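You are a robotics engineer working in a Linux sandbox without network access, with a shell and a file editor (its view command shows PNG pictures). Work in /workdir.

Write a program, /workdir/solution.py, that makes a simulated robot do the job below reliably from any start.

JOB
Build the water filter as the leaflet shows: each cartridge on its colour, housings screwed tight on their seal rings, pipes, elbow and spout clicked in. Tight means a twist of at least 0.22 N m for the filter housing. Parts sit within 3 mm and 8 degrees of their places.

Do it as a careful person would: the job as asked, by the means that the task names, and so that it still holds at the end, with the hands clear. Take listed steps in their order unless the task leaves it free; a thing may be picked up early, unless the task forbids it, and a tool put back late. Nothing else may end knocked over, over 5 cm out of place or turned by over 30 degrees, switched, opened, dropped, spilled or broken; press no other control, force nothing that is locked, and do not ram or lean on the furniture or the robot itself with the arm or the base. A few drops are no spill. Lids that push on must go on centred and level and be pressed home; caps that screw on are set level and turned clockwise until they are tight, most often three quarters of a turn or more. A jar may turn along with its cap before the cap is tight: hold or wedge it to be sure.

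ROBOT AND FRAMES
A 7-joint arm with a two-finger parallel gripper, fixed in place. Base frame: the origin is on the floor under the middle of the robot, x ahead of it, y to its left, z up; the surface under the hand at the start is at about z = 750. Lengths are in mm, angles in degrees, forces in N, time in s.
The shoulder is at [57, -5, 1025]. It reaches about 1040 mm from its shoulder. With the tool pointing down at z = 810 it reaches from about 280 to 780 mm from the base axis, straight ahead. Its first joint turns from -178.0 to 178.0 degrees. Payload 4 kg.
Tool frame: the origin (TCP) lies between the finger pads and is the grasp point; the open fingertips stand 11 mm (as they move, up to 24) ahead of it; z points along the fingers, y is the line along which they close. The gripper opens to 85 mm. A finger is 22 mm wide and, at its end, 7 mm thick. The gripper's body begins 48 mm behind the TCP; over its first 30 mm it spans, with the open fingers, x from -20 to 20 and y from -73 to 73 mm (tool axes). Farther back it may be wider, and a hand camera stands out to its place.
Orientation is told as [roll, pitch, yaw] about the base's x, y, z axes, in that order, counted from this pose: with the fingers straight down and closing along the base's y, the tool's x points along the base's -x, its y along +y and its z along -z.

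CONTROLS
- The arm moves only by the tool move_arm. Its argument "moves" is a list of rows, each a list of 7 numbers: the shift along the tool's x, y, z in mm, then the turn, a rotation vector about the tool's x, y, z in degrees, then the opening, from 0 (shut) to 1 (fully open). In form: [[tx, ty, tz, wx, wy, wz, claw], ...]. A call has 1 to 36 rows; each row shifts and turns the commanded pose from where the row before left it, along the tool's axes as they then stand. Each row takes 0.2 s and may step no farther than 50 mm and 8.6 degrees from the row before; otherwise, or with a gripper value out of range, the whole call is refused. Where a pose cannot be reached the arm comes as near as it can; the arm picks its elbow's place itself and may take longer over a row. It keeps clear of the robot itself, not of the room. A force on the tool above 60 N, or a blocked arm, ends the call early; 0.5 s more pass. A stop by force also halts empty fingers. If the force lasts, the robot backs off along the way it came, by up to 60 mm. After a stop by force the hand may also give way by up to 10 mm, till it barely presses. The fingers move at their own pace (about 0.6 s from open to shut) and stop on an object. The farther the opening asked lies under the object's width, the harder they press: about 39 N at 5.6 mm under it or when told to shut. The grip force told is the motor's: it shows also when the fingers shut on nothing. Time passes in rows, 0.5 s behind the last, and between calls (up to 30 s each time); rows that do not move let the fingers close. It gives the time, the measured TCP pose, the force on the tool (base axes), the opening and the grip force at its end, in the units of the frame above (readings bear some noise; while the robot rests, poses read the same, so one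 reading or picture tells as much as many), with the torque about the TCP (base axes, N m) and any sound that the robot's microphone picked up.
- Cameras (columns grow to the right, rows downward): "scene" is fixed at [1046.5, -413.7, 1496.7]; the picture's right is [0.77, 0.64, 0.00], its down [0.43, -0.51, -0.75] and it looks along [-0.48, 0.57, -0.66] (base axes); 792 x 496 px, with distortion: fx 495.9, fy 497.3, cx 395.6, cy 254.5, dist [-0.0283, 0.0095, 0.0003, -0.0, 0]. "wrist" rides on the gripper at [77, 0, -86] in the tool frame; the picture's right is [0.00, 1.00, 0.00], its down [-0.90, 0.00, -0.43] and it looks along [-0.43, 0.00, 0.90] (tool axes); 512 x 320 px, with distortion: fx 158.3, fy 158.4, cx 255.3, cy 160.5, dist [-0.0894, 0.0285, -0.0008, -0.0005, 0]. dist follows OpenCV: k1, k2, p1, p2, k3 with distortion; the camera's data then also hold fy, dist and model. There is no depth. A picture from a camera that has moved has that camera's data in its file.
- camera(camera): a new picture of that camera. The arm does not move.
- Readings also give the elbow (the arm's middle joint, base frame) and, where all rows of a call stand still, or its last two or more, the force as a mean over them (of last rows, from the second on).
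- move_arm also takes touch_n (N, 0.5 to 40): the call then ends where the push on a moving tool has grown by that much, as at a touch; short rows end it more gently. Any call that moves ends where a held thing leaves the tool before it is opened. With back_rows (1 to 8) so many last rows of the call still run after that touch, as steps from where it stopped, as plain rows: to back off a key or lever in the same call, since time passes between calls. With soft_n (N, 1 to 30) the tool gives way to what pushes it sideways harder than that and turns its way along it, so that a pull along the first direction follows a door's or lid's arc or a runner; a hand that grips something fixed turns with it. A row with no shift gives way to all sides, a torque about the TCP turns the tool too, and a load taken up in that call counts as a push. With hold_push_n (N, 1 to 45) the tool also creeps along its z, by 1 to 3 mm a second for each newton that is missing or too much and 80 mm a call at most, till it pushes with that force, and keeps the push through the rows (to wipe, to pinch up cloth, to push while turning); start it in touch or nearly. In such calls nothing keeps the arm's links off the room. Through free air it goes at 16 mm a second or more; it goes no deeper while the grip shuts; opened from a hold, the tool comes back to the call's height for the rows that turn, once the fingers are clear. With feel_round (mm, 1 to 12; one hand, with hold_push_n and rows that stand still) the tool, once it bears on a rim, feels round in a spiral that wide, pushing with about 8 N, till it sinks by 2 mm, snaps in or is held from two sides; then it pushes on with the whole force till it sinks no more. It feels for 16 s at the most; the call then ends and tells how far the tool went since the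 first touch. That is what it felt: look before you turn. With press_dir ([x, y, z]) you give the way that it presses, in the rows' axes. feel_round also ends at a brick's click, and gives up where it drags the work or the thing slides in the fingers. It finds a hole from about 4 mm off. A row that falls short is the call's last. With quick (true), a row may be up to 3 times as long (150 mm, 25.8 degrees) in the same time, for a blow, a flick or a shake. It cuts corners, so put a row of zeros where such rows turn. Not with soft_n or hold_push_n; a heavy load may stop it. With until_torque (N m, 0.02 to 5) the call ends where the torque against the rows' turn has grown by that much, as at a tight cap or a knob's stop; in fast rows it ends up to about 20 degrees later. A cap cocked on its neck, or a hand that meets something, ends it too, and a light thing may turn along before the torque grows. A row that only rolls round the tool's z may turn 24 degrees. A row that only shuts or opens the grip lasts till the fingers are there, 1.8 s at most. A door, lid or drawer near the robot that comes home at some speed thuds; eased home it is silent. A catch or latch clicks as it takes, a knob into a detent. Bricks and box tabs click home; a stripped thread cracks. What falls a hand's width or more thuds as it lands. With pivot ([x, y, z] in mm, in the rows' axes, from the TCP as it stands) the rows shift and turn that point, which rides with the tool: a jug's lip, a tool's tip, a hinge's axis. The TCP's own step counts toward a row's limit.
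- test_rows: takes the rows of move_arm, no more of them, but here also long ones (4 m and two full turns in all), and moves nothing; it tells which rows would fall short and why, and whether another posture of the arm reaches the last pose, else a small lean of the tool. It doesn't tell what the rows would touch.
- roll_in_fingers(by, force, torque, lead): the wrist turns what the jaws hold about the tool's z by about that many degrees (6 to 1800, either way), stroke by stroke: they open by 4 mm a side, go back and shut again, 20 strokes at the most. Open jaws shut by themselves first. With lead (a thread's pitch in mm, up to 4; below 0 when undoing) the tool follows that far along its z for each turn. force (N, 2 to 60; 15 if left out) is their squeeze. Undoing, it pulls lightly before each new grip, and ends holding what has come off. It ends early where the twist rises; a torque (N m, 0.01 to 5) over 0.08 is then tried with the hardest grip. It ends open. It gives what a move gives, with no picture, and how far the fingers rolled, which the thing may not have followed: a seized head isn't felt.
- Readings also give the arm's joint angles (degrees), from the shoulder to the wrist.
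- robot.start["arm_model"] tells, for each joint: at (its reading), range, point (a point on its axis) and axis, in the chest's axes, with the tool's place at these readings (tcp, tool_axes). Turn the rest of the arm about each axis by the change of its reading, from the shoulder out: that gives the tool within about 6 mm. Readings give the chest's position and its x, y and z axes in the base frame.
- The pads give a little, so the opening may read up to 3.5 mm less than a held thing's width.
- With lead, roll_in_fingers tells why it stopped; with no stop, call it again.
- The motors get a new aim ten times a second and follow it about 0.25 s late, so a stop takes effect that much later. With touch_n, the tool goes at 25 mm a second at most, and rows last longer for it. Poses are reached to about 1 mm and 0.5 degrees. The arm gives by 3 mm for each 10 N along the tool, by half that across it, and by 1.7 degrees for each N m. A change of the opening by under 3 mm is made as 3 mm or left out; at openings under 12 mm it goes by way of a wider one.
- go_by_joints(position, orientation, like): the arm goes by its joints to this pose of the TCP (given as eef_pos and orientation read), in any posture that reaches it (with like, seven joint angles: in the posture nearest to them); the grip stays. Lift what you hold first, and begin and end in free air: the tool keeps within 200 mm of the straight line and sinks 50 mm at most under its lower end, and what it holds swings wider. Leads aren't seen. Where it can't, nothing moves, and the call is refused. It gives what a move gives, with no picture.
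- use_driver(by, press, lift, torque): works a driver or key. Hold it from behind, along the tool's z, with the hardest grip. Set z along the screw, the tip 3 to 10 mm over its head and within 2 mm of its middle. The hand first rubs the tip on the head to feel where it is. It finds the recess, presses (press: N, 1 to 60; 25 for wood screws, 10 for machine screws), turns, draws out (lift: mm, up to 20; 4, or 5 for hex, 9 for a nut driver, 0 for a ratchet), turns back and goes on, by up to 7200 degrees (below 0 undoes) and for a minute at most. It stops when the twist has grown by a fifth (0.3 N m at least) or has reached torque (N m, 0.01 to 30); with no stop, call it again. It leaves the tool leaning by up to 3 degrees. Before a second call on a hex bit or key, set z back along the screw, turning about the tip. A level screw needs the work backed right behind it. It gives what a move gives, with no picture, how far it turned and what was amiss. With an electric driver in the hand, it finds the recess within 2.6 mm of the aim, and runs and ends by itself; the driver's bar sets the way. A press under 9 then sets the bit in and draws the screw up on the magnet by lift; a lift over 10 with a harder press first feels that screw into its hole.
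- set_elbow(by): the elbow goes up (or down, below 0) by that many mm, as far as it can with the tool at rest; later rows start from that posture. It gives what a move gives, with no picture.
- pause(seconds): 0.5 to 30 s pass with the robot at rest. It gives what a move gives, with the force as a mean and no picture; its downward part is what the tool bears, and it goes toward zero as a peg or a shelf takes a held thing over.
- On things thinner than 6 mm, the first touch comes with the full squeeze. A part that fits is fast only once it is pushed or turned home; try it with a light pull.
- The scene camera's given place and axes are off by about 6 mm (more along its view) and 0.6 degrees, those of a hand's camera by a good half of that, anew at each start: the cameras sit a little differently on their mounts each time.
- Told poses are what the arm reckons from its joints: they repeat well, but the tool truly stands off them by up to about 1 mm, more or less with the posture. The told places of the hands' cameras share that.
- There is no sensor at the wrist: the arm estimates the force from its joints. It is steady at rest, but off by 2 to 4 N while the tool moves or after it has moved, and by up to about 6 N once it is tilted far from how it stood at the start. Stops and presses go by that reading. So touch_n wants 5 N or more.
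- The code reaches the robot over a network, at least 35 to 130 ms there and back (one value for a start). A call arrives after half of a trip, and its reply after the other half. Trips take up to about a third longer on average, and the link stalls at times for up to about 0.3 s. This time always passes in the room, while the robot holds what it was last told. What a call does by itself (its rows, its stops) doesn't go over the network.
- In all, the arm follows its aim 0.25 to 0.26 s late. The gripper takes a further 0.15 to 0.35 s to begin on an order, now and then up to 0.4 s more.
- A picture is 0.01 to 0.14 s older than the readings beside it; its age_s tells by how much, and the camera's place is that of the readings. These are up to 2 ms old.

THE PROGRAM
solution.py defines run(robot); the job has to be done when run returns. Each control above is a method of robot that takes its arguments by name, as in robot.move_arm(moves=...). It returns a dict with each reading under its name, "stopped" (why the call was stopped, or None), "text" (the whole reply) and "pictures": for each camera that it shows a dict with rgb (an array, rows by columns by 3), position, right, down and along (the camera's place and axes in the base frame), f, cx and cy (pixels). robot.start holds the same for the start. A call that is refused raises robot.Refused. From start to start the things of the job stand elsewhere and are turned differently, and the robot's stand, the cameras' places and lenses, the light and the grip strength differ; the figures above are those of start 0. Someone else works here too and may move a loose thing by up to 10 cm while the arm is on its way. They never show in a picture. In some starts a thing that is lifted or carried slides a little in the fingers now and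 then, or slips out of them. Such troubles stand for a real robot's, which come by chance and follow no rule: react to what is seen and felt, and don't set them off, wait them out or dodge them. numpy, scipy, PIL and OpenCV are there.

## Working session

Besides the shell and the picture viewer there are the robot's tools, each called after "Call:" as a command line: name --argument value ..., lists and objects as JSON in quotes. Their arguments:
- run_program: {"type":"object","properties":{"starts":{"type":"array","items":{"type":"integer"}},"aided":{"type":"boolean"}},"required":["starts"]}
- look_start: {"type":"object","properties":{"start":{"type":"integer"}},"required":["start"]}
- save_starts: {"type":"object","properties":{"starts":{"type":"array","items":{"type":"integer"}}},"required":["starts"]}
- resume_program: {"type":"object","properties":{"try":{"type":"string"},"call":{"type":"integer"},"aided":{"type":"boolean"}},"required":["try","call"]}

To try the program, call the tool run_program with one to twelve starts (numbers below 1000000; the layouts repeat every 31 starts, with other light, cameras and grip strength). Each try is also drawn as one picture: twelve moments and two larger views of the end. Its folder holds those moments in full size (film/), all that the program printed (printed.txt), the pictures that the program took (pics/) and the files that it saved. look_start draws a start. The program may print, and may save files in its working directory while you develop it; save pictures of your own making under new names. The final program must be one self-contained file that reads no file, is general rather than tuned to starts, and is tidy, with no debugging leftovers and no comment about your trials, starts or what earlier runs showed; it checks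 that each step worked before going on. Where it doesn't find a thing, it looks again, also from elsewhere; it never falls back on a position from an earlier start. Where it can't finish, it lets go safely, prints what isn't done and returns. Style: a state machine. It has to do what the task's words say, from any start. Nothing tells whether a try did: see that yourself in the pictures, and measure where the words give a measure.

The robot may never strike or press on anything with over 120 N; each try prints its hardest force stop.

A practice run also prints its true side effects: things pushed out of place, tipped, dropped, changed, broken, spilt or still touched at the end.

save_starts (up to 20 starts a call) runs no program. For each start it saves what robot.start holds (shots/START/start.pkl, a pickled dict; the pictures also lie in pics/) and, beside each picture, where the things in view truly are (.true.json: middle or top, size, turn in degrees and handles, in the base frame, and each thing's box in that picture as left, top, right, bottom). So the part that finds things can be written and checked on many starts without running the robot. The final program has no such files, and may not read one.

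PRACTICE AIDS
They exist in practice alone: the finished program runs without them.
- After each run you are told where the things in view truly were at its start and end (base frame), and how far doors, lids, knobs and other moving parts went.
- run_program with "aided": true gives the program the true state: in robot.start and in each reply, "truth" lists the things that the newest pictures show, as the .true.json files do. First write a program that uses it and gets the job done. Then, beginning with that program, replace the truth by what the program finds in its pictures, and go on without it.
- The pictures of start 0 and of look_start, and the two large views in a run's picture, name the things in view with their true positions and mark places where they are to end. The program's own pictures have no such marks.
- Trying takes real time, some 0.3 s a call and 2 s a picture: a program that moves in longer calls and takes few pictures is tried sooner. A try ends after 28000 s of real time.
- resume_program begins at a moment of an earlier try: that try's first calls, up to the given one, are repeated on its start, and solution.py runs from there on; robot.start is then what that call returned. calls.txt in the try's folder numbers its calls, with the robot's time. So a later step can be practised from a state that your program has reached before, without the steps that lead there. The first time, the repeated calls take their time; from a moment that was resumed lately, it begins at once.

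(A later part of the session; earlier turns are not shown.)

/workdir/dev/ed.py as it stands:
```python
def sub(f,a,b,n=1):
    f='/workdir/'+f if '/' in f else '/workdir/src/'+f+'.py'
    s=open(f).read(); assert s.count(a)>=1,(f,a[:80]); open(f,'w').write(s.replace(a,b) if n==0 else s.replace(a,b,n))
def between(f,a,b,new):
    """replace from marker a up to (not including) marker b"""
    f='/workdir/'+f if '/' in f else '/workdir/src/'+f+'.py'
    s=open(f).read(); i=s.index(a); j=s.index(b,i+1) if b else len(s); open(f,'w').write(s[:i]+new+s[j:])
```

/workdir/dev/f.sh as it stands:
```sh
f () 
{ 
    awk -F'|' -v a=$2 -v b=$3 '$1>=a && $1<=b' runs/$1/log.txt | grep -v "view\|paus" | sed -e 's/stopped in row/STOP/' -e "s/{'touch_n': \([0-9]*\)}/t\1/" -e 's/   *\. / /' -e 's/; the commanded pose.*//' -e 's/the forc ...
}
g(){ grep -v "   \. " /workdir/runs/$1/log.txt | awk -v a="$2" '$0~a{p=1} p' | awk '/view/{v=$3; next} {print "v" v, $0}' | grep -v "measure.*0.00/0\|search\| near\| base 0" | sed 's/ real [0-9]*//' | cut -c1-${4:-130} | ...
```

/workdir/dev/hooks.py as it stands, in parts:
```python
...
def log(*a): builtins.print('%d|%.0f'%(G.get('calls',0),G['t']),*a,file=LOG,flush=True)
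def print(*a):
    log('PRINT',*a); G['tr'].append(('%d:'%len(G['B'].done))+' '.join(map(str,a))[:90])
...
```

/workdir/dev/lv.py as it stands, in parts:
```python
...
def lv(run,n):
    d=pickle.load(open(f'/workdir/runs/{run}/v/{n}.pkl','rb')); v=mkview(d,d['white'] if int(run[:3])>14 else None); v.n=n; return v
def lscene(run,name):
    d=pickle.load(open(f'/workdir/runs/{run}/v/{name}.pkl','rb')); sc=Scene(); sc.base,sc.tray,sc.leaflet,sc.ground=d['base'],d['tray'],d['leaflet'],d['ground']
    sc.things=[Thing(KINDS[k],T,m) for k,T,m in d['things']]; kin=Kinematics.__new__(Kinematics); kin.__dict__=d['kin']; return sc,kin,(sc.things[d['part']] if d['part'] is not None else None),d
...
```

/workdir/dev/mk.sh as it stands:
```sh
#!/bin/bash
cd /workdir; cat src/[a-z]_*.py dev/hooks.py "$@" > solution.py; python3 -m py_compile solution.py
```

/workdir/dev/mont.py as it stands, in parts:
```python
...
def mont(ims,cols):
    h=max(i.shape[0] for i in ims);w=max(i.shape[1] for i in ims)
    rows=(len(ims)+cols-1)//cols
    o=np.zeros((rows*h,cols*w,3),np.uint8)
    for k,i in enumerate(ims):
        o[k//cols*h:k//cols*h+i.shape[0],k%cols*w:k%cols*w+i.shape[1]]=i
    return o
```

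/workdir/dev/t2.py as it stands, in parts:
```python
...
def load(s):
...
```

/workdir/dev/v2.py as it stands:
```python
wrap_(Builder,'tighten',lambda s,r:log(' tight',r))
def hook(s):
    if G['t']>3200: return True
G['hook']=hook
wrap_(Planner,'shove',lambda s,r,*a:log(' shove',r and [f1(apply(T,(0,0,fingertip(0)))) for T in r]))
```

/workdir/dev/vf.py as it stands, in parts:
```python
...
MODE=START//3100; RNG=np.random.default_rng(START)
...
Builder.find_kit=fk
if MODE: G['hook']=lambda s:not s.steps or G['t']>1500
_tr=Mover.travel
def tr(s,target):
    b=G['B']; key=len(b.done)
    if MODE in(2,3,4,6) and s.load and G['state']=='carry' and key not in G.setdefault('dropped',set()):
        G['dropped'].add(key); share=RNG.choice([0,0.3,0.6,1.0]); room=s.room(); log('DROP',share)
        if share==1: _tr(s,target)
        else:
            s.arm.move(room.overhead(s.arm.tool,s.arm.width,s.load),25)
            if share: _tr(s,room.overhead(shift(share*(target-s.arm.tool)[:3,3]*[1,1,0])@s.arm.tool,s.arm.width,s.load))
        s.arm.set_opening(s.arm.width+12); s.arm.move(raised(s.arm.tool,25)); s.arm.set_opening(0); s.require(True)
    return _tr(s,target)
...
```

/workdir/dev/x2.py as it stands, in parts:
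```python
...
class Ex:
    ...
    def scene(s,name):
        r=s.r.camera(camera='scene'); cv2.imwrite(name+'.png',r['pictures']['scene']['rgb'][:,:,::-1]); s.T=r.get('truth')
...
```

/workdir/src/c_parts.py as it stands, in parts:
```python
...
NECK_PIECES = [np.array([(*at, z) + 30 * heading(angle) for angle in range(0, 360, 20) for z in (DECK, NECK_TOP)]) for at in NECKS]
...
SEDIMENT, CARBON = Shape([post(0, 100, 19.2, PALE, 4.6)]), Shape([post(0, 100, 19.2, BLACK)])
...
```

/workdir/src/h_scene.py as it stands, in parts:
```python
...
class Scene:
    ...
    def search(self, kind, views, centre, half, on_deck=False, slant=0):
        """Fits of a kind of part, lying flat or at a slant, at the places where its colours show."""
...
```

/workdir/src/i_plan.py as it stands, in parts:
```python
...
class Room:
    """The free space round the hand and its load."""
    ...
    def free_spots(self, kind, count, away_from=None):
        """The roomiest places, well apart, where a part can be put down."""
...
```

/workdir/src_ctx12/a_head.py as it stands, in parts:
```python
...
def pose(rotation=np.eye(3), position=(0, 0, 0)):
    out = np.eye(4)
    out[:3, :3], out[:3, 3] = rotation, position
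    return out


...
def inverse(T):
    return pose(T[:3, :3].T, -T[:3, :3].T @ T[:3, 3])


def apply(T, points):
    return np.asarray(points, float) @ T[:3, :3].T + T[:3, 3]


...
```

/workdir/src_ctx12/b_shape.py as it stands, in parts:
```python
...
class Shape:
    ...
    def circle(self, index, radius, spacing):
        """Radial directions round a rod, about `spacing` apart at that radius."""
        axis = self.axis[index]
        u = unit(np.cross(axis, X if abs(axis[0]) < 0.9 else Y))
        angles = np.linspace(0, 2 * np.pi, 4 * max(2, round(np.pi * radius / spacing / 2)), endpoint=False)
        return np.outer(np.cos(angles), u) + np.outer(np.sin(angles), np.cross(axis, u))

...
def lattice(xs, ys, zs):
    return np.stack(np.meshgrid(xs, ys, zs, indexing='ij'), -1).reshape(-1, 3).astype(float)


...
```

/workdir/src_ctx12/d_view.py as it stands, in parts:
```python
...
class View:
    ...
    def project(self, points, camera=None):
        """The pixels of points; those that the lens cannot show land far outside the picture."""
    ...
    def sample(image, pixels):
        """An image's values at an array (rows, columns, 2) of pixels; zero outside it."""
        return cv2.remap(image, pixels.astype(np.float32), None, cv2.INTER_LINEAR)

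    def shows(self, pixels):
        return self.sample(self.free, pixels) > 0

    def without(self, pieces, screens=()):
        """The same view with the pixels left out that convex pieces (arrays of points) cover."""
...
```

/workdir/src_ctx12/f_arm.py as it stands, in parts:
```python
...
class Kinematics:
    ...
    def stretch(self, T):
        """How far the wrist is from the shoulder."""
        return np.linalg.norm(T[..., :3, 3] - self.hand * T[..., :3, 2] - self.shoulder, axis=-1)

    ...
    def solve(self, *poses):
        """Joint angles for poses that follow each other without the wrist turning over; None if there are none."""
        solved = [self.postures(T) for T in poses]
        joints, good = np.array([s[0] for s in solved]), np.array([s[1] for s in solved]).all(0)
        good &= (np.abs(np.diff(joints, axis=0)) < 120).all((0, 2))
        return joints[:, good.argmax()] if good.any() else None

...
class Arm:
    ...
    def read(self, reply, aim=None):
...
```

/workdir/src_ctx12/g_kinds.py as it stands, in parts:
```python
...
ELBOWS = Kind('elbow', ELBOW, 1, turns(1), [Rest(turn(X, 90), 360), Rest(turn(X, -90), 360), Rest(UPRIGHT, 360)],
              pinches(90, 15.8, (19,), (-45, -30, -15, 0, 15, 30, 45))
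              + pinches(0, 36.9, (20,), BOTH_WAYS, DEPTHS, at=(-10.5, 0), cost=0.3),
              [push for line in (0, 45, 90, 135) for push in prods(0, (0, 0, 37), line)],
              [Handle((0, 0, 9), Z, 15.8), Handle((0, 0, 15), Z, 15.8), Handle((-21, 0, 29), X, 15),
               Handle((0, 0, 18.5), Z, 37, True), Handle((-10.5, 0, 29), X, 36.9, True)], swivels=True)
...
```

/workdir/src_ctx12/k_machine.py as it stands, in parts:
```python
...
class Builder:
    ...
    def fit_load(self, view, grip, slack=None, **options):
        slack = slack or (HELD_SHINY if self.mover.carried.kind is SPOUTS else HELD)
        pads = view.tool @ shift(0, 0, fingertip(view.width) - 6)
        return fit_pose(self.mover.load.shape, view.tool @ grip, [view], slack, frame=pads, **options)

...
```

View /workdir/dev/z.png

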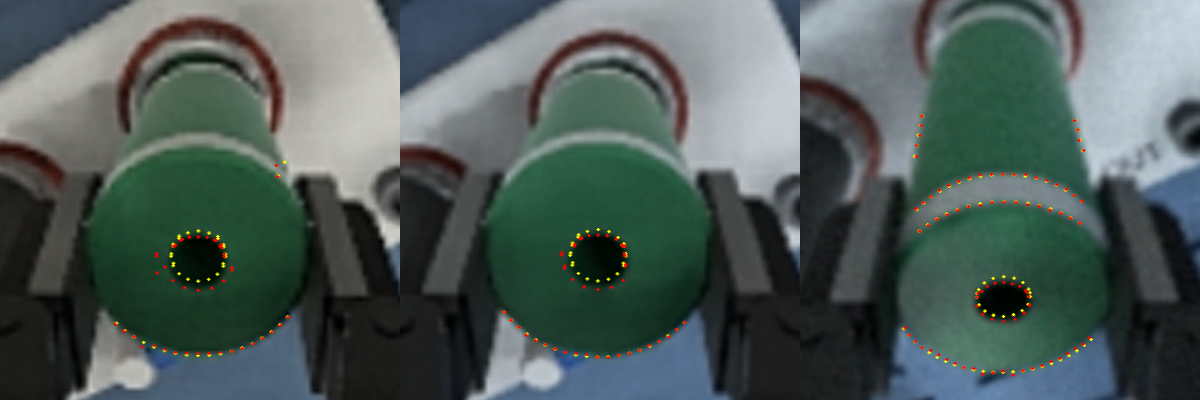

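```bash
cd /workdir && python3 - <<'E'
exec(open('/workdir/dev/ed.py').read())
between('k_machine',"    def unconfused(self","    def fit_load(",'''    def unconfused(self, view):
        """The view less the necks if a plain cartridge is held, as its outline is lost against a floor of its colour."""
        plain = self.mover.load.shape in (SEDIMENT, CARBON)
        return view.without([apply(self.scene.base, piece) for piece in NECK_PIECES]) if plain else view

''')
E
cat > dev/t32.py <<'E'
# in-hand corrections at the seat, attempts per seat
import re,glob,collections,numpy as np,sys
R=collections.defaultdict(list); A=collections.defaultdict(list)
for f in sorted(sum((glob.glob(f'/workdir/runs/{p}*/log.txt') for p in sys.argv[1:]),[])):
    L=open(f).read()
    for m in re.finditer(r'\|(\d+) SEAT \d+ ([a-z ]+) real(.*?)\|(\d+) ([A-Z_]{4,}) ',L,re.S):
        V=[np.array(x.split(),float) for x in re.findall(r'inhand.*\[(.*)\]',m[3])]
        A[m[2]].append((len(V)-(2 if m[2]=='housing' else 1),f.split('/')[3][9:]))
        R[m[2]]+=[(np.linalg.norm(v[:3]),np.linalg.norm(v[3:5])) for v in V[:2]]
for k in A: print(k,len(A[k]),'retries',[a for a in A[k] if a[0]>1],np.round(np.percentile(R[k],[50,90,100],axis=0).T,1).tolist())
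E
python3 dev/t32.py 026 031; . dev/f.sh; n=$(grep "PRINT SET_DOWN" runs/031_start244/log.txt | cut -d'|' -f1); grep " plan elbow" runs/031_start244/log.txt; f 031_start244 $((n-5)) $((n+6)) 250
```

```text
pipe 48 retries [] [[0.3, 0.6, 1.1], [1.2, 2.0, 3.9]]
elbow 24 retries [(2, '206'), (2, '220'), (2, '243')] [[0.1, 0.5, 0.8], [0.3, 1.4, 2.8]]
seal ring 71 retries [] [[0.3, 0.5, 1.3], [0.6, 1.2, 3.3]]
sediment cartridge 23 retries [(4, '218')] [[0.5, 0.8, 2.4], [0.6, 2.5, 6.0]]
carbon cartridge 23 retries [(2, '196'), (2, '211'), (2, '220'), (7, '238')] [[0.3, 0.6, 3.8], [0.9, 3.9, 6.3]]
mineral cartridge 23 retries [] [[0.2, 0.5, 3.0], [0.1, 0.3, 0.5]]
housing 69 retries [(2, '206'), (2, '213'), (2, '238'), (2, '238')] [[0.2, 0.5, 0.8], [0.4, 0.8, 2.1]]
spout 23 retries [(2, '211'), (2, '214'), (2, '227'), (2, '238'), (2, '244')] [[0.0, 0.0, 0.0], [0.0, 0.0, 0.0]]
149|224  plan elbow park cost 13.1 w36 gc1.4 lean 0>0 r 450>706
218|326  plan elbow seat yaw -29 cost 7.9 w36 gc1.4 lean 59>30 r 699>583
170 move 3  p [165.7 688.6 775.7] F [2.0 -0.4 -0.5] Mz 0.19 w 37.7   
171 move 3  p [165.7 689.0 775.5] F [1.8 -1.4 2.7] Mz 0.16 w 37.7   
172 move 3  p [165.7 689.2 775.6] F [2.0 -0.6 1.1] Mz 0.20 w 37.7   
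173 move 3  p [166.0 688.2 775.8] F [1.9 0.2 -0.1] Mz 0.17 w 37.7   
174 move 1  p [166.1 688.2 775.7] F [2.1 -0.2 -0.9] Mz 0.15 w 58.0   
175 move 4  p [165.2 688.9 787.0] F [2.1 0.1 -1.5] Mz 0.16 w 58.0   ['out of reach, approached as far as the arm can: row 2 (row 2: joint 4 at its end (1 is at the shoulder); short by 12.0 mm and 0.0 degrees)']
175 PRINT SET_DOWN: a move ended early: out of reach
175 RECOVER 2 elbow real 333
176 move 3  p [164.4 689.1 802.9] F [2.3 -0.2 -0.6] Mz 0.06 w 58.0   ['out of reach, approached as far as the arm can: row 3 (row 3: joint 4 at its end (1 is at the shoulder); short by 9.0 mm and 0.0 degrees)']
176 SURVEY 2 elbow real 334
177 move 1  p [164.7 689.0 802.7] F [2.4 -0.1 -0.9] Mz 0.05 w 85.3   
178 move 3  p [160.1 649.9 907.5] F [1.4 -1.0 -0.9] Mz 0.16 w 85.3   
179 move 9  p [143.0 476.6 966.3] F [0.8 0.4 -0.3] Mz 0.18 w 85.3   
180 move 2  p [142.8 477.2 1015.9] F [0.6 0.8 -1.2] Mz 0.10 w 85.3   
181 go_b 0  p [143.0 481.3 1026.3] F [1.0 -0.6 -1.7] Mz 0.07 w 85.3   
```

```bash
cd /workdir && . dev/f.sh; f 031_start244 150 170 230; sed -n 160,166p runs/031_start244/calls.txt | cut -c1-200; python3 - <<'E'
exec(open('/workdir/dev/lv.py').read().split("if __name__")[0])
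import re
L=open('/workdir/runs/031_start244/log.txt').read(); n=int(re.search(r'SET_DOWN 2.*?view (\d+)',L,re.S)[1])
v=lv('031_start244',n); print(v.tool); sc,kin,part,d=lscene('031_start244','step2'); print(kin.solve(v.tool),kin.stretch(v.tool),kin.span,kin.low,kin.high,kin.shoulder)
E
```

```text
150 move 1  p [226.8 347.3 927.8] F [0.9 -1.1 -0.9] Mz 0.14 w 47.3   
151 move 22  p [180.5 413.3 921.1] F [1.7 -2.0 -1.0] Mz 0.22 w 47.3   
152 move 7 t15 p [180.1 413.8 825.5] F [1.2 -1.1 -1.6] Mz 0.27 w 47.3   
154  measure elbow 0.88/249 moved [0.3 0.2 0.1] at [169.9 406.3 762.7] up [0.0, 1.0, 0.0]
154  near 0.87/113 [0.3 0.2 0.2]
155 move 2 t15 p [180.4 412.5 795.1] F [1.7 0.4 -1.4] Mz 0.06 w 47.3   
156 move 3 t9 p [180.5 412.1 781.1] F [1.8 0.0 -0.4] Mz 0.22 w 47.3   
157 move 1  p [180.6 412.2 781.4] F [1.9 -0.0 -0.4] Mz 0.22 w 37.7   
158 move 2  p [180.6 412.2 781.4] F [1.9 -0.0 -0.4] Mz 0.23 w 37.7   
159 move 5 t11 p [180.0 412.4 801.8] F [1.8 -2.1 -2.1] Mz 0.19 w 37.7   
159 CARRY 2 elbow real 307
161  inhand 0.71/101 loose 0.93   [-0.9 0.8 -2.3 2.8 1.6 -2.1]
162 move 5  p [180.6 412.2 924.5] F [2.8 -1.7 -2.2] Mz 0.01 w 37.7   
163 move 25  p [163.6 668.9 923.9] F [2.5 -1.1 -0.4] Mz 0.06 w 37.7   
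164 move 9 t15 p [167.2 689.3 793.6] F [2.7 0.3 -0.7] Mz -0.01 w 37.7   
164 SET_DOWN 2 elbow real 321
166  inhand 0.82/93    [0.2 -0.1 -0.2 3.1 2.5 0.4]
167 move 1 t8 p [165.8 688.5 781.3] F [1.2 -0.7 -2.6] Mz 0.23 w 37.7   
169 move 3  p [165.5 688.6 778.8] F [2.0 -1.0 -1.5] Mz 0.14 w 37.7   
170 move 3  p [165.7 688.6 775.7] F [2.0 -0.4 -0.5] Mz 0.19 w 37.7   
160 251.3 s pause
161 251.4 s camera
162 253.6 s move_arm
163 259.2 s move_arm
164 265.0 s move_arm
165 266.1 s pause
166 266.1 s camera
[[  0.73   0.68   0.01 167.76]
 [  0.68  -0.73  -0.05 688.72]
 [ -0.03   0.04  -1.   794.25]
 [  0.     0.     0.     1.  ]]
[[ 81.59  72.35   0.    26.61   1.09  83.76 -38.77]] 716.0199069327355 727.332041869138 [-175. -126. -175.    2. -175. -117. -175.] [175. 126. 175. 145. 175. 117. 175.] [  60.     0.  1024.7]
```

```bash
cd /workdir && cat > dev/t33.py <<'E'
exec(open('/workdir/dev/lv.py').read().split("if __name__")[0])
import re
ims=[]
for r in ('030_start12485','031_start238','031_start244','031_start235'):
    sc,kin,part,d=lscene(r,'step2'); L=open(f'/workdir/runs/{r}/log.txt').read()
    V=[lv(r,n) for n in range(1,17)]
    g=np.linspace(-720,720,480); P=apply(sc.tray,lattice(g,g[130:380],[-5])).reshape(480,250,3)
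    acc=np.zeros((480,250,3));w=np.zeros((480,250,1))
    for v in V:
        px=v.project(P); t=(v.shows(px)*(300/np.linalg.norm(P-v.pose[:3,3],axis=2))**8)[...,None]
        acc+=t*v.sample(v.rgb[:,:,::-1].copy(),px); w+=t
    im=np.ascontiguousarray(np.uint8(np.clip(1.3*acc/(w+1e-12),0,255)).transpose(1,0,2))
    def px(p): q=apply(inverse(sc.tray),p); return int((q[0]+720)/3),int((q[1]-g[130])/3)
    for p in sc.ground: cv2.circle(im,px(p),1,(0,255,0),-1)
    room=Room(sc,kin)
    for p in room.free_spots(ELBOWS,3): cv2.circle(im,px(p),4,(0,0,255),-1)
    cv2.circle(im,px(np.array([108,574,750.])),4,(255,0,255),1)
    ims.append(im[::-1].copy())
cv2.imwrite('/workdir/dev/z.png',mont(ims,2))
E
python3 dev/t33.py
```

```text
(no output)
```

View /workdir/dev/z.png

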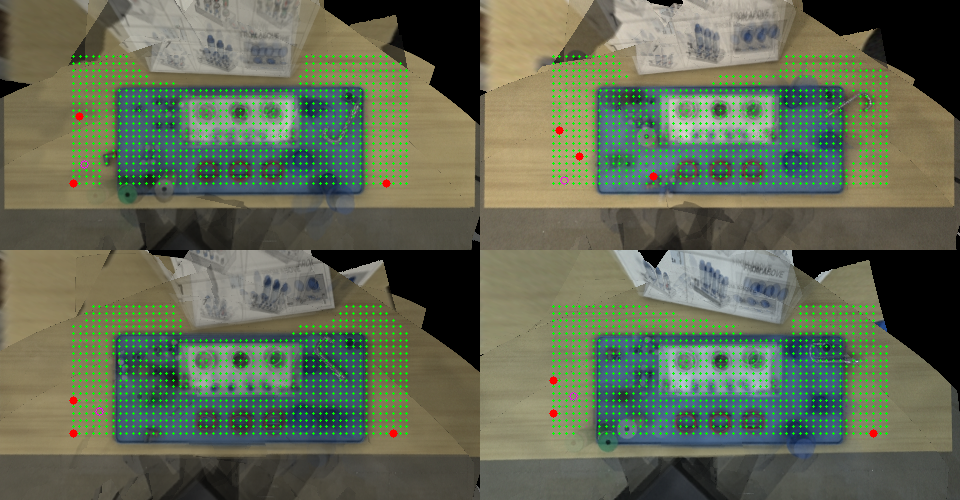

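```bash
cd /workdir && python3 - <<'E'
exec(open('/workdir/dev/ed.py').read())
sub('dev/vf.py',"G['t']>1500","G['t']>(4500 if MODE==8 else 1500)")
sub('dev/vf.py',"    if MODE in(2,3,4,6) and s.load and G['state']=='carry' and key not in G.setdefault('dropped',set()):",
"    if MODE in(2,3,4,6,8) and s.load and G['state']=='carry' and key not in G.setdefault('dropped',set()) and (MODE!=8 or RNG.random()<0.2):")
E
dev/mk.sh dev/v2.py dev/vf.py; python3 -c "print(24800%31)"
```

```text
0
```

Call:
run_program --starts '[24801,24802,24805,24806,24809,24812,24814,24815,24817,24821,9389,12470]'

```text
start 24801: the program ran to its end; ended at 1170 s after 773 calls; force stops 1, the hardest at 60 N; side effects: none; picture: runs/032_start24801/film.png
truly, at the start (base frame, mm): filter base middle [658.0, 359.0, 781.0], turned 133.0 degrees; seal ring middle [423.0, 366.0, 766.0], turned -47.0 degrees; sediment cartridge middle [443.0, 665.0, 805.0], turned 174.0 degrees; seal ring middle [488.0, 297.0, 766.0], turned -47.0 degrees; carbon cartridge middle [360.0, 470.0, 805.0], turned 25.0 degrees; seal ring middle [553.0, 228.0, 766.0], turned -47.0 degrees; mineral cartridge middle [239.0, 522.0, 805.0], turned 74.0 degrees; filter housing middle [902.0, 332.0, 813.0], turned -168.0 degrees; filter housing middle [781.0, 154.0, 818.0], turned -27.0 degrees; filter housing middle [667.0, 122.0, 818.0], turned 179.0 degrees; link pipe middle [502.0, 521.0, 773.0], turned -40.0 degrees; link pipe middle [330.0, 663.0, 771.0], turned 3.0 degrees; inlet elbow middle [350.0, 400.0, 763.0], turned 125.0 degrees; filter spout middle [855.0, 238.0, 763.0], turned 5.0 degrees
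truly, at the end (base frame, mm): filter base middle [657.0, 358.0, 781.0], turned 133.0 degrees; seal ring middle [423.0, 366.0, 766.0], turned -47.0 degrees; sediment cartridge middle [202.0, 690.0, 800.0], turned -179.0 degrees; seal ring middle [488.0, 297.0, 766.0], turned -47.0 degrees; carbon cartridge middle [360.0, 470.0, 805.0], turned 25.0 degrees; seal ring middle [553.0, 227.0, 766.0], turned -47.0 degrees; mineral cartridge middle [238.0, 522.0, 805.0], turned 74.0 degrees; filter housing middle [902.0, 332.0, 813.0], turned -168.0 degrees; filter housing middle [780.0, 154.0, 818.0], turned -27.0 degrees; filter housing middle [667.0, 122.0, 818.0], turned 179.0 degrees; link pipe middle [717.0, 355.0, 812.0], turned -47.0 degrees; link pipe middle [659.0, 418.0, 811.0], turned -47.0 degrees; inlet elbow middle [783.0, 298.0, 811.0], turned -122.0 degrees; filter spout middle [855.0, 238.0, 763.0], turned 9.0 degrees; filter kit tray middle [552.0, 357.0, 770.0], turned -47.0 degrees
done 2 t=1169 real=1428 2:CHECK: the elbow is not in its seat | 2:CARRY: the elbow slipped out of the fingers | 2:PICK: the fingers closed to 0 mm, not on the elbow | 2:CARRY: the elbow slipped out of the fingers | 2:SWIVEL: the elbow has been tried too often | 2:Not done: elbow, seal ring, seal ring, seal ring, sediment cartridge, carbon cartridge, mi

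start 24802: the program ran to its end; ended at 1104 s after 734 calls; force stops 0; side effects: none; picture: runs/032_start24802/film.png
truly, at the start (base frame, mm): filter base middle [513.0, 273.0, 781.0], turned -45.0 degrees; seal ring middle [341.0, 237.0, 766.0], turned -45.0 degrees; sediment cartridge middle [258.0, 282.0, 805.0], turned -65.0 degrees; seal ring middle [407.0, 169.0, 766.0], turned -45.0 degrees; carbon cartridge middle [323.0, 409.0, 805.0], turned 129.0 degrees; seal ring middle [474.0, 102.0, 766.0], turned -45.0 degrees; mineral cartridge middle [194.0, 353.0, 805.0], turned 13.0 degrees; filter housing middle [660.0, 130.0, 818.0], turned -46.0 degrees; filter housing middle [670.0, -38.0, 818.0], turned -153.0 degrees; filter housing middle [609.0, 79.0, 818.0], turned -40.0 degrees; link pipe middle [427.0, 484.0, 773.0], turned -50.0 degrees; link pipe middle [306.0, 477.0, 773.0], turned 35.0 degrees; inlet elbow middle [271.0, 515.0, 763.0], turned -160.0 degrees; filter spout middle [741.0, 132.0, 769.0], turned 12.0 degrees
truly, at the end (base frame, mm): filter base middle [513.0, 273.0, 781.0], turned -45.0 degrees; seal ring middle [341.0, 237.0, 766.0], turned -45.0 degrees; sediment cartridge middle [258.0, 282.0, 805.0], turned -65.0 degrees; seal ring middle [407.0, 169.0, 766.0], turned -45.0 degrees; carbon cartridge middle [323.0, 409.0, 805.0], turned 129.0 degrees; seal ring middle [474.0, 102.0, 766.0], turned -45.0 degrees; mineral cartridge middle [194.0, 353.0, 805.0], turned 13.0 degrees; filter housing middle [660.0, 130.0, 818.0], turned -46.0 degrees; filter housing middle [670.0, -38.0, 818.0], turned -153.0 degrees; filter housing middle [609.0, 79.0, 818.0], turned -40.0 degrees; link pipe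 middle [183.0, 651.0, 768.0], turned 44.0 degrees; link pipe middle [453.0, 274.0, 812.0], turned -45.0 degrees; inlet elbow middle [271.0, 515.0, 763.0], turned -160.0 degrees; filter spout middle [741.0, 132.0, 769.0], turned 12.0 degrees
done 1 t=1103 real=1320 0:CARRY: the pipe slipped out of the fingers | 1:CARRY: the pipe slipped out of the fingers | 1:PLAN: the pipe has been tried too often | 1:Not done: pipe, elbow, seal ring, seal ring, seal ring, sediment cartridge, carbon cartrid

start 24805: the program ran to its end; ended at 1643 s after 1132 calls; force stops 0; side effects: none; picture: runs/032_start24805/film.png
truly, at the start (base frame, mm): filter base middle [482.0, 334.0, 781.0], turned -45.0 degrees; seal ring middle [310.0, 297.0, 766.0], turned -45.0 degrees; sediment cartridge middle [260.0, 400.0, 805.0], turned -43.0 degrees; seal ring middle [377.0, 230.0, 766.0], turned -45.0 degrees; carbon cartridge middle [212.0, 554.0, 805.0], turned 153.0 degrees; seal ring middle [444.0, 163.0, 766.0], turned -45.0 degrees; mineral cartridge middle [169.0, 456.0, 805.0], turned -131.0 degrees; filter housing middle [712.0, 192.0, 818.0], turned 130.0 degrees; filter housing middle [587.0, 45.0, 818.0], turned 159.0 degrees; filter housing middle [509.0, 99.0, 818.0], turned 128.0 degrees; link pipe middle [362.0, 532.0, 775.0], turned -45.0 degrees; link pipe middle [186.0, 272.0, 758.0], turned 112.0 degrees; inlet elbow middle [304.0, 632.0, 765.0], turned -41.0 degrees; filter spout middle [740.0, 133.0, 828.0], turned -45.0 degrees; filter kit tray middle [439.0, 292.0, 770.0], turned -45.0 degrees
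truly, at the end (base frame, mm): filter base middle [482.0, 336.0, 781.0], turned -45.0 degrees; seal ring middle [497.0, 352.0, 793.0], turned -70.0 degrees; sediment cartridge middle [436.0, 412.0, 841.0], turned -57.0 degrees; seal ring middle [436.0, 412.0, 793.0], turned -21.0 degrees; carbon cartridge middle [498.0, 352.0, 841.0], turned 71.0 degrees; seal ring middle [558.0, 291.0, 793.0], turned -44.0 degrees; mineral cartridge middle [556.0, 292.0, 841.0], turned 180.0 degrees; filter housing middle [558.0, 292.0, 859.0], turned 139.0 degrees; filter housing middle [437.0, 412.0, 859.0], turned -166.0 degrees; filter housing middle [497.0, 352.0, 859.0], turned 148.0 degrees; link pipe middle [422.0, 336.0, 811.0], turned -45.0 degrees; link pipe middle [482.0, 277.0, 811.0], turned 135.0 degrees; inlet elbow middle [351.0, 407.0, 811.0], turned -48.0 degrees; filter spout middle [530.0, 198.0, 865.0], turned -47.0 degrees; filter kit tray middle [439.0, 292.0, 770.0], turned -45.0 degrees
done 13 t=1643 real=2088 3:CARRY: the seal ring slipped out of the fingers | 5:CARRY: the seal ring slipped out of the fingers | 7:CARRY: the carbon cartridge slipped out of the fingers

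start 24806: the program ran to its end; ended at 1319 s after 938 calls; force stops 0; side effects: filter cartridge3 on the floor; picture: runs/032_start24806/film.png
truly, at the start (base frame, mm): filter base middle [568.0, 299.0, 781.0], turned -45.0 degrees; seal ring middle [396.0, 262.0, 766.0], turned -45.0 degrees; sediment cartridge middle [376.0, 382.0, 805.0], turned 161.0 degrees; seal ring middle [463.0, 194.0, 766.0], turned -45.0 degrees; carbon cartridge middle [327.0, 468.0, 805.0], turned 122.0 degrees; seal ring middle [530.0, 127.0, 766.0], turned -45.0 degrees; mineral cartridge middle [236.0, 358.0, 805.0], turned -78.0 degrees; filter housing middle [778.0, 177.0, 818.0], turned -164.0 degrees; filter housing middle [703.0, 120.0, 818.0], turned -143.0 degrees; filter housing middle [694.0, -21.0, 818.0], turned 63.0 degrees; link pipe middle [402.0, 493.0, 773.0], turned -142.0 degrees; link pipe middle [276.0, 540.0, 771.0], turned 180.0 degrees; inlet elbow middle [350.0, 584.0, 766.0], turned 55.0 degrees; filter spout middle [790.0, 175.0, 767.0], turned -139.0 degrees; filter kit tray middle [525.0, 257.0, 770.0], turned -45.0 degrees
truly, at the end (base frame, mm): filter base middle [569.0, 302.0, 781.0], turned -46.0 degrees; seal ring middle [586.0, 317.0, 793.0], turned -61.0 degrees; sediment cartridge middle [525.0, 378.0, 841.0], turned 159.0 degrees; seal ring middle [526.0, 378.0, 793.0], turned -69.0 degrees; carbon cartridge middle [586.0, 317.0, 841.0], turned 95.0 degrees; seal ring middle [644.0, 255.0, 793.0], turned -80.0 degrees; mineral cartridge middle [-327.0, 916.0, 20.0], turned 127.0 degrees; filter housing middle [778.0, 177.0, 818.0], turned -164.0 degrees; filter housing middle [703.0, 120.0, 818.0],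 turned -143.0 degrees; filter housing middle [694.0, -21.0, 818.0], turned 63.0 degrees; link pipe middle [568.0, 242.0, 811.0], turned -46.0 degrees; link pipe middle [509.0, 303.0, 812.0], turned 134.0 degrees; inlet elbow middle [440.0, 375.0, 811.0], turned -47.0 degrees; filter spout middle [790.0, 175.0, 767.0], turned -139.0 degrees
done 8 t=1318 real=1591 1:CARRY: the pipe slipped out of the fingers | 8:CARRY: the mineral cartridge slipped out of the fingers | 8:SURVEY: no mineral cartridge is found | 8:SURVEY: no mineral cartridge is found | 8:SURVEY: no mineral cartridge is found | 8:Not done: mineral cartridge, housing, housing, housing, spout

start 24809: the program ran to its end; ended at 2208 s after 1485 calls; force stops 0; side effects: none; picture: runs/032_start24809/film.png
truly, at the start (base frame, mm): filter base middle [639.0, 228.0, 781.0], turned -45.0 degrees; seal ring middle [467.0, 191.0, 766.0], turned -45.0 degrees; sediment cartridge middle [360.0, 302.0, 805.0], turned -139.0 degrees; seal ring middle [534.0, 124.0, 766.0], turned -45.0 degrees; carbon cartridge middle [330.0, 408.0, 805.0], turned 49.0 degrees; seal ring middle [601.0, 57.0, 766.0], turned -45.0 degrees; mineral cartridge middle [280.0, 354.0, 805.0], turned 82.0 degrees; filter housing middle [822.0, 94.0, 818.0], turned -45.0 degrees; filter housing middle [746.0, 35.0, 818.0], turned 163.0 degrees; filter housing middle [735.0, -93.0, 818.0], turned -122.0 degrees; link pipe middle [526.0, 485.0, 771.0], turned 101.0 degrees; link pipe middle [482.0, 531.0, 771.0], turned 59.0 degrees; inlet elbow middle [412.0, 332.0, 763.0], turned -132.0 degrees; filter spout middle [899.0, -60.0, 762.0], turned 89.0 degrees; filter kit tray middle [596.0, 186.0, 770.0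], turned -45.0 degrees
truly, at the end (base frame, mm): filter base middle [639.0, 229.0, 781.0], turned -45.0 degrees; seal ring middle [715.0, 184.0, 793.0], turned -104.0 degrees; sediment cartridge middle [594.0, 303.0, 841.0], turned -157.0 degrees; carbon cartridge middle [654.0, 245.0, 841.0], turned 4.0 degrees; seal ring middle [655.0, 244.0, 793.0], turned -76.0 degrees; mineral cartridge middle [714.0, 184.0, 841.0], turned 45.0 degrees; filter housing middle [715.0, 184.0, 859.0], turned 37.0 degrees; filter housing middle [594.0, 304.0, 859.0], turned -180.0 degrees; filter housing middle [654.0, 244.0, 859.0], turned -104.0 degrees; link pipe middle [579.0, 229.0, 811.0], turned 135.0 degrees; link pipe middle [639.0, 169.0, 811.0], turned -45.0 degrees; inlet elbow middle [508.0, 300.0, 811.0], turned -45.0 degrees; filter spout middle [686.0, 89.0, 865.0], turned -44.0 degrees; filter kit tray middle [596.0, 186.0, 770.0], turned -45.0 degrees; filter leaflet middle [848.0, 369.0, 883.0], turned -37.0 degrees
done 13 t=2207 real=2409 2:CARRY: the elbow slipped out of the fingers | 2:CARRY: the elbow slipped out of the fingers | 2:CARRY: the elbow slipped out of the fingers | 5:CARRY: the seal ring slipped out of the fingers | 11:PICK: the housing slipped out of the fingers | 11:CARRY: the housing slipped out of the fingers | 11:SEAT: a move ended early: stopped in row 4: the force on the tool changed by as much as wa

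start 24812: the program ran to its end; ended at 2334 s after 1476 calls; force stops 0; side effects: none; picture: runs/032_start24812/film.png
truly, at the start (base frame, mm): filter base middle [540.0, 324.0, 781.0], turned -45.0 degrees; seal ring middle [369.0, 286.0, 766.0], turned -45.0 degrees; sediment cartridge middle [326.0, 390.0, 805.0], turned 161.0 degrees; seal ring middle [436.0, 219.0, 766.0], turned -45.0 degrees; carbon cartridge middle [303.0, 502.0, 805.0], turned -174.0 degrees; seal ring middle [503.0, 152.0, 766.0], turned -45.0 degrees; mineral cartridge middle [169.0, 417.0, 805.0], turned -158.0 degrees; filter housing middle [704.0, 193.0, 818.0], turned 28.0 degrees; filter housing middle [716.0, 32.0, 818.0], turned 20.0 degrees; filter housing middle [536.0, 68.0, 818.0], turned 119.0 degrees; link pipe middle [368.0, 537.0, 774.0], turned 138.0 degrees; link pipe middle [374.0, 631.0, 771.0], turned 69.0 degrees; inlet elbow middle [236.0, 334.0, 765.0], turned 125.0 degrees; filter spout middle [847.0, 142.0, 764.0], turned -45.0 degrees; filter kit tray middle [498.0, 282.0, 770.0], turned -45.0 degrees
truly, at the end (base frame, mm): filter base middle [540.0, 326.0, 781.0], turned -45.0 degrees; seal ring middle [616.0, 283.0, 793.0], turned -66.0 degrees; sediment cartridge middle [494.0, 402.0, 841.0], turned 153.0 degrees; seal ring middle [496.0, 401.0, 793.0], turned -69.0 degrees; carbon cartridge middle [555.0, 343.0, 841.0], turned 153.0 degrees; seal ring middle [556.0, 341.0, 793.0], turned -59.0 degrees; mineral cartridge middle [615.0, 282.0, 841.0], turned 164.0 degrees; filter housing middle [556.0, 342.0, 859.0], turned 27.0 degrees; filter housing middle [616.0, 282.0, 859.0], turned 68.0 degrees; filter housing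 middle [495.0, 402.0, 859.0], turned 152.0 degrees; link pipe middle [480.0, 327.0, 811.0], turned 135.0 degrees; link pipe middle [541.0, 266.0, 812.0], turned -45.0 degrees; inlet elbow middle [409.0, 397.0, 812.0], turned -43.0 degrees; filter spout middle [588.0, 187.0, 865.0], turned -45.0 degrees; filter kit tray middle [498.0, 282.0, 770.0], turned -45.0 degrees; filter leaflet middle [717.0, 471.0, 883.0], turned -46.0 degrees
done 13 t=2334 real=2485 2:CARRY: the sediment cartridge slipped out of the fingers | 5:CARRY: the seal ring slipped out of the fingers | 8:CARRY: the mineral cartridge slipped out of the fingers | 10:CARRY: the housing slipped out of the fingers | 11:PICK: the housing slipped out of the fingers | 12:CARRY: the spout slipped out of the fingers | 12:CARRY: the spout slipped out of the fingers

start 24814: the program ran to its end; ended at 1996 s after 1300 calls; force stops 0; side effects: none; picture: runs/032_start24814/film.png
truly, at the start (base frame, mm): filter base middle [568.0, 370.0, 781.0], turned -45.0 degrees; seal ring middle [396.0, 332.0, 766.0], turned -45.0 degrees; sediment cartridge middle [334.0, 559.0, 805.0], turned -149.0 degrees; seal ring middle [463.0, 265.0, 766.0], turned -45.0 degrees; carbon cartridge middle [285.0, 518.0, 805.0], turned -75.0 degrees; seal ring middle [530.0, 198.0, 766.0], turned -45.0 degrees; mineral cartridge middle [243.0, 476.0, 805.0], turned -45.0 degrees; filter housing middle [781.0, 206.0, 818.0], turned -46.0 degrees; filter housing middle [692.0, 146.0, 818.0], turned -33.0 degrees; filter housing middle [615.0, 58.0, 818.0], turned 73.0 degrees; link pipe middle [424.0, 602.0, 773.0], turned -148.0 degrees; link pipe middle [290.0, 346.0, 767.0], turned 12.0 degrees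; inlet elbow middle [126.0, 537.0, 758.0], turned -99.0 degrees; filter spout middle [844.0, 151.0, 764.0], turned -87.0 degrees
truly, at the end (base frame, mm): filter base middle [551.0, 404.0, 781.0], turned -40.0 degrees; seal ring middle [499.0, 475.0, 793.0], turned -63.0 degrees; sediment cartridge middle [500.0, 476.0, 841.0], turned 154.0 degrees; seal ring middle [630.0, 368.0, 793.0], turned -63.0 degrees; carbon cartridge middle [565.0, 421.0, 841.0], turned -100.0 degrees; seal ring middle [564.0, 422.0, 793.0], turned -46.0 degrees; mineral cartridge middle [630.0, 367.0, 841.0], turned -77.0 degrees; filter housing middle [630.0, 367.0, 859.0], turned -26.0 degrees; filter housing middle [565.0, 421.0, 859.0], turned -23.0 degrees; filter housing middle [500.0, 476.0, 859.0], turned 117.0 degrees; link pipe middle [491.0, 399.0, 811.0], turned 140.0 degrees; link pipe middle [556.0, 345.0, 811.0], turned -40.0 degrees; inlet elbow middle [415.0, 464.0, 812.0], turned -40.0 degrees; filter spout middle [610.0, 270.0, 865.0], turned -39.0 degrees; filter kit tray middle [525.0, 328.0, 770.0], turned -45.0 degrees; filter leaflet middle [764.0, 534.0, 883.0], turned -49.0 degrees
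done 13 t=1995 real=2247 1:SEAT: the pipe does not go into its seat | 6:CARRY: the sediment cartridge slipped out of the fingers | 9:CARRY: the housing slipped out of the fingers | 9:CHECK: the housing is not in its seat | 11:CARRY: the housing slipped out of the fingers

start 24815: the program ran to its end; ended at 1563 s after 1065 calls; force stops 0; side effects: none; picture: runs/032_start24815/film.png
truly, at the start (base frame, mm): filter base middle [532.0, 334.0, 781.0], turned -45.0 degrees; seal ring middle [361.0, 297.0, 766.0], turned -45.0 degrees; sediment cartridge middle [248.0, 346.0, 805.0], turned -69.0 degrees; seal ring middle [428.0, 230.0, 766.0], turned -45.0 degrees; carbon cartridge middle [330.0, 355.0, 805.0], turned 133.0 degrees; seal ring middle [495.0, 163.0, 766.0], turned -45.0 degrees; mineral cartridge middle [176.0, 469.0, 805.0], turned 124.0 degrees; filter housing middle [850.0, 307.0, 813.0], turned -44.0 degrees; filter housing middle [667.0, 1.0, 818.0], turned 78.0 degrees; filter housing middle [680.0, 138.0, 818.0], turned 43.0 degrees; link pipe middle [389.0, 544.0, 775.0], turned -126.0 degrees; link pipe middle [330.0, 438.0, 773.0], turned 1.0 degrees; inlet elbow middle [85.0, 422.0, 757.0], turned 101.0 degrees; filter spout middle [527.0, 90.0, 767.0], turned -135.0 degrees; filter kit tray middle [490.0, 292.0, 770.0], turned -45.0 degrees
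truly, at the end (base frame, mm): filter base middle [532.0, 335.0, 781.0], turned -45.0 degrees; seal ring middle [361.0, 297.0, 766.0], turned -45.0 degrees; sediment cartridge middle [248.0, 346.0, 805.0], turned -69.0 degrees; seal ring middle [428.0, 230.0, 766.0], turned -45.0 degrees; carbon cartridge middle [330.0, 355.0, 805.0], turned 133.0 degrees; seal ring middle [495.0, 163.0, 766.0], turned -45.0 degrees; mineral cartridge middle [327.0, 445.0, 805.0], turned 113.0 degrees; filter housing middle [850.0, 307.0, 813.0], turned -44.0 degrees; filter housing middle [667.0, 1.0, 818.0], turned 78.0 degrees; filter housing middle [680.0, 138.0, 818.0], turned 43.0 degrees; link pipe middle [533.0, 275.0, 812.0], turned 135.0 degrees; link pipe middle [473.0, 335.0, 812.0], turned -45.0 degrees; inlet elbow middle [115.0, 627.0, 758.0], turned -89.0 degrees; filter spout middle [527.0, 90.0, 767.0], turned -135.0 degrees
done 2 t=1562 real=1711 2:CARRY: the elbow slipped out of the fingers | 2:SEAT: the elbow does not go into its seat | 2:CARRY: the part sits too badly in the fingers | 2:SEAT: the elbow does not go into its seat | 2:CARRY: the elbow slipped out of the fingers | 2:CARRY: the elbow slipped out of the fingers | 2:PLAN: the elbow has been tried too often | 2:Not done: elbow, seal ring, seal ring, seal ring, sediment cartridge, carbon cartridge, mi

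start 24817: the program ran to its end; ended at 1445 s after 954 calls; force stops 0; side effects: none; picture: runs/032_start24817/film.png
truly, at the start (base frame, mm): filter base middle [639.0, 228.0, 781.0], turned -45.0 degrees; seal ring middle [467.0, 191.0, 766.0], turned -45.0 degrees; sediment cartridge middle [384.0, 278.0, 805.0], turned -45.0 degrees; seal ring middle [534.0, 124.0, 766.0], turned -45.0 degrees; carbon cartridge middle [302.0, 336.0, 805.0], turned 170.0 degrees; seal ring middle [601.0, 57.0, 766.0], turned -45.0 degrees; mineral cartridge middle [415.0, 330.0, 805.0], turned 50.0 degrees; filter housing middle [822.0, 94.0, 818.0], turned -45.0 degrees; filter housing middle [780.0, 5.0, 818.0], turned 141.0 degrees; filter housing middle [728.0, -96.0, 818.0], turned 51.0 degrees; link pipe middle [505.0, 474.0, 773.0], turned -40.0 degrees; link pipe middle [368.0, 178.0, 771.0], turned 61.0 degrees; inlet elbow middle [332.0, 454.0, 763.0], turned 167.0 degrees; filter spout middle [904.0, -10.0, 762.0], turned -91.0 degrees; filter kit tray middle [596.0, 186.0, 770.0], turned -45.0 degrees
truly, at the end (base frame, mm): filter base middle [638.0, 229.0, 781.0], turned -45.0 degrees; seal ring middle [654.0, 244.0, 793.0], turned -83.0 degrees; sediment cartridge middle [593.0, 305.0, 841.0], turned -59.0 degrees; seal ring middle [594.0, 304.0, 793.0], turned -70.0 degrees; carbon cartridge middle [655.0, 245.0, 841.0], turned 131.0 degrees; seal ring middle [713.0, 184.0, 793.0], turned -76.0 degrees; mineral cartridge middle [714.0, 184.0, 841.0], turned 24.0 degrees; filter housing middle [714.0, 184.0, 859.0], turned -51.0 degrees; filter housing middle [654.0, 244.0, 859.0], turned 143.0 degrees; filter housing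 middle [594.0, 305.0, 859.0], turned 80.0 degrees; link pipe middle [579.0, 230.0, 811.0], turned -45.0 degrees; link pipe middle [639.0, 169.0, 811.0], turned 135.0 degrees; inlet elbow middle [508.0, 300.0, 812.0], turned -46.0 degrees; filter spout middle [685.0, 89.0, 865.0], turned -45.0 degrees; filter kit tray middle [596.0, 186.0, 770.0], turned -45.0 degrees; filter leaflet middle [833.0, 389.0, 883.0], turned -55.0 degrees
done 13 t=1445 real=1723 2:CARRY: the elbow slipped out of the fingers | 11:CARRY: the housing slipped out of the fingers

start 24821: the program ran to its end; ended at 1537 s after 1071 calls; force stops 0; side effects: none; picture: runs/032_start24821/film.png
truly, at the start (base frame, mm): filter base middle [568.0, 370.0, 781.0], turned -45.0 degrees; seal ring middle [396.0, 332.0, 766.0], turned -45.0 degrees; sediment cartridge middle [376.0, 468.0, 805.0], turned 124.0 degrees; seal ring middle [463.0, 265.0, 766.0], turned -45.0 degrees; carbon cartridge middle [415.0, 613.0, 805.0], turned -36.0 degrees; seal ring middle [530.0, 198.0, 766.0], turned -45.0 degrees; mineral cartridge middle [267.0, 498.0, 805.0], turned 53.0 degrees; filter housing middle [764.0, 260.0, 818.0], turned 69.0 degrees; filter housing middle [752.0, 95.0, 818.0], turned -101.0 degrees; filter housing middle [633.0, 132.0, 818.0], turned 9.0 degrees; link pipe middle [398.0, 535.0, 774.0], turned -65.0 degrees; link pipe middle [329.0, 341.0, 773.0], turned -144.0 degrees; inlet elbow middle [298.0, 382.0, 763.0], turned -39.0 degrees; filter spout middle [863.0, 117.0, 762.0], turned 84.0 degrees; filter kit tray middle [525.0, 327.0, 770.0], turned -45.0 degrees
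truly, at the end (base frame, mm): filter base middle [567.0, 373.0, 781.0], turned -44.0 degrees; seal ring middle [643.0, 329.0, 793.0], turned 177.0 degrees; sediment cartridge middle [521.0, 447.0, 841.0], turned 46.0 degrees; seal ring middle [582.0, 388.0, 793.0], turned -68.0 degrees; carbon cartridge middle [581.0, 389.0, 841.0], turned -71.0 degrees; mineral cartridge middle [642.0, 330.0, 841.0], turned 25.0 degrees; filter housing middle [643.0, 329.0, 859.0], turned 66.0 degrees; filter housing middle [582.0, 389.0, 859.0], turned -91.0 degrees; filter housing middle [521.0, 448.0, 859.0], turned 30.0 degrees; link pipe middle [507.0, 373.0, 811.0], turned -44.0 degrees; link pipe middle [568.0, 313.0, 811.0], turned 136.0 degrees; inlet elbow middle [435.0, 443.0, 812.0], turned -43.0 degrees; filter spout middle [615.0, 234.0, 865.0], turned -44.0 degrees; filter kit tray middle [525.0, 327.0, 770.0], turned -45.0 degrees
done 13 t=1536 real=1852 3:CARRY: the seal ring slipped out of the fingers | 6:CARRY: the sediment cartridge slipped out of the fingers | 8:CARRY: the mineral cartridge slipped out of the fingers | 10:CARRY: the housing slipped out of the fingers

start 9389: the program ran to its end; ended at 452 s after 271 calls; force stops 0; side effects: none; picture: runs/032_start9389/film.png
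truly, at the start (base frame, mm): filter base middle [493.0, 362.0, 781.0], turned -45.0 degrees; seal ring middle [321.0, 325.0, 766.0], turned -45.0 degrees; sediment cartridge middle [285.0, 558.0, 805.0], turned 143.0 degrees; seal ring middle [388.0, 258.0, 766.0], turned -45.0 degrees; carbon cartridge middle [329.0, 469.0, 805.0], turned -127.0 degrees; seal ring middle [456.0, 191.0, 766.0], turned -45.0 degrees; mineral cartridge middle [249.0, 479.0, 805.0], turned 91.0 degrees; filter housing middle [644.0, 220.0, 818.0], turned 17.0 degrees; filter housing middle [582.0, 68.0, 818.0], turned 115.0 degrees; filter housing middle [526.0, 140.0, 818.0], turned -128.0 degrees; link pipe middle [401.0, 534.0, 773.0], turned 59.0 degrees; link pipe middle [252.0, 614.0, 773.0], turned -120.0 degrees; inlet elbow middle [169.0, 406.0, 763.0], turned 123.0 degrees; filter spout middle [711.0, 183.0, 763.0], turned -89.0 degrees; filter kit tray middle [451.0, 320.0, 770.0], turned -45.0 degrees
truly, at the end (base frame, mm): filter base middle [494.0, 366.0, 781.0], turned -44.0 degrees; seal ring middle [321.0, 325.0, 766.0], turned -45.0 degrees; sediment cartridge middle [285.0, 558.0, 805.0], turned 143.0 degrees; seal ring middle [388.0, 258.0, 766.0], turned -45.0 degrees; carbon cartridge middle [329.0, 469.0, 805.0], turned -127.0 degrees; seal ring middle [455.0, 190.0, 766.0], turned -45.0 degrees; mineral cartridge middle [249.0, 479.0, 805.0], turned 91.0 degrees; filter housing middle [644.0, 220.0, 818.0], turned 17.0 degrees; filter housing middle [509.0, 382.0, 859.0], turned 147.0 degrees; filter housing middle [448.0, 441.0, 859.0], turned -89.0 degrees; link pipe middle [401.0, 534.0, 773.0], turned 59.0 degrees; link pipe middle [252.0, 613.0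, 773.0], turned -120.0 degrees; inlet elbow middle [169.0, 406.0, 763.0], turned 123.0 degrees; filter spout middle [711.0, 183.0, 763.0], turned -89.0 degrees; filter kit tray middle [451.0, 320.0, 770.0], turned -45.0 degrees; filter leaflet middle [708.0, 488.0, 883.0], turned -38.0 degrees
done 2 t=452 real=705 0:CARRY: the housing slipped out of the fingers | 1:CARRY: the housing slipped out of the fingers

start 12470: the program ran to its end; ended at 1002 s after 701 calls; force stops 0; side effects: filter cartridge1 on the floor; picture: runs/032_start12470/film.png
truly, at the start (base frame, mm): filter base middle [639.0, 299.0, 781.0], turned -45.0 degrees; seal ring middle [467.0, 262.0, 766.0], turned -45.0 degrees; sediment cartridge middle [402.0, 310.0, 805.0], turned -78.0 degrees; seal ring middle [534.0, 194.0, 766.0], turned -45.0 degrees; carbon cartridge middle [408.0, 408.0, 805.0], turned 20.0 degrees; seal ring middle [601.0, 127.0, 766.0], turned -45.0 degrees; mineral cartridge middle [298.0, 424.0, 805.0], turned -3.0 degrees; filter housing middle [821.0, 134.0, 818.0], turned 43.0 degrees; filter housing middle [771.0, 1.0, 818.0], turned -74.0 degrees; filter housing middle [699.0, 41.0, 818.0], turned -45.0 degrees; link pipe middle [485.0, 518.0, 775.0], turned 160.0 degrees; link pipe middle [279.0, 330.0, 771.0], turned -145.0 degrees; inlet elbow middle [350.0, 489.0, 763.0], turned 130.0 degrees; filter spout middle [620.0, 51.0, 766.0], turned -135.0 degrees
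truly, at the end (base frame, mm): filter base middle [638.0, 299.0, 781.0], turned -45.0 degrees; seal ring middle [468.0, 260.0, 766.0], turned -43.0 degrees; seal ring middle [534.0, 194.0, 766.0], turned -45.0 degrees; carbon cartridge middle [408.0, 408.0, 805.0], turned 20.0 degrees; seal ring middle [601.0, 127.0, 766.0], turned -45.0 degrees; mineral cartridge middle [298.0, 424.0, 805.0], turned -3.0 degrees; filter housing middle [821.0, 134.0, 818.0], turned 43.0 degrees; filter housing middle [771.0, 1.0, 818.0], turned -74.0 degrees; filter housing middle [437.0, 327.0, 783.0], turned 161.0 degrees; link pipe middle [639.0, 239.0, 811.0], turned 135.0 degrees; link pipe middle [578.0, 299.0, 811.0], turned 135.0 degrees; inlet elbow middle [508.0, 371.0, 811.0], turned -49.0 degrees; filter spout middle [686.0, 160.0, 865.0], turned -45.0 degrees; filter kit tray middle [596.0, 257.0, 770.0], turned -45.0 degrees; filter leaflet middle [818.0, 489.0, 883.0], turned -38.0 degrees
done 4 t=1002 real=1270 0:CARRY: the pipe slipped out of the fingers | 1:CARRY: the pipe slipped out of the fingers | 1:SURVEY: no pipe is found | 2:CARRY: the elbow slipped out of the fingers | 3:CARRY: the housing slipped out of the fingers
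```

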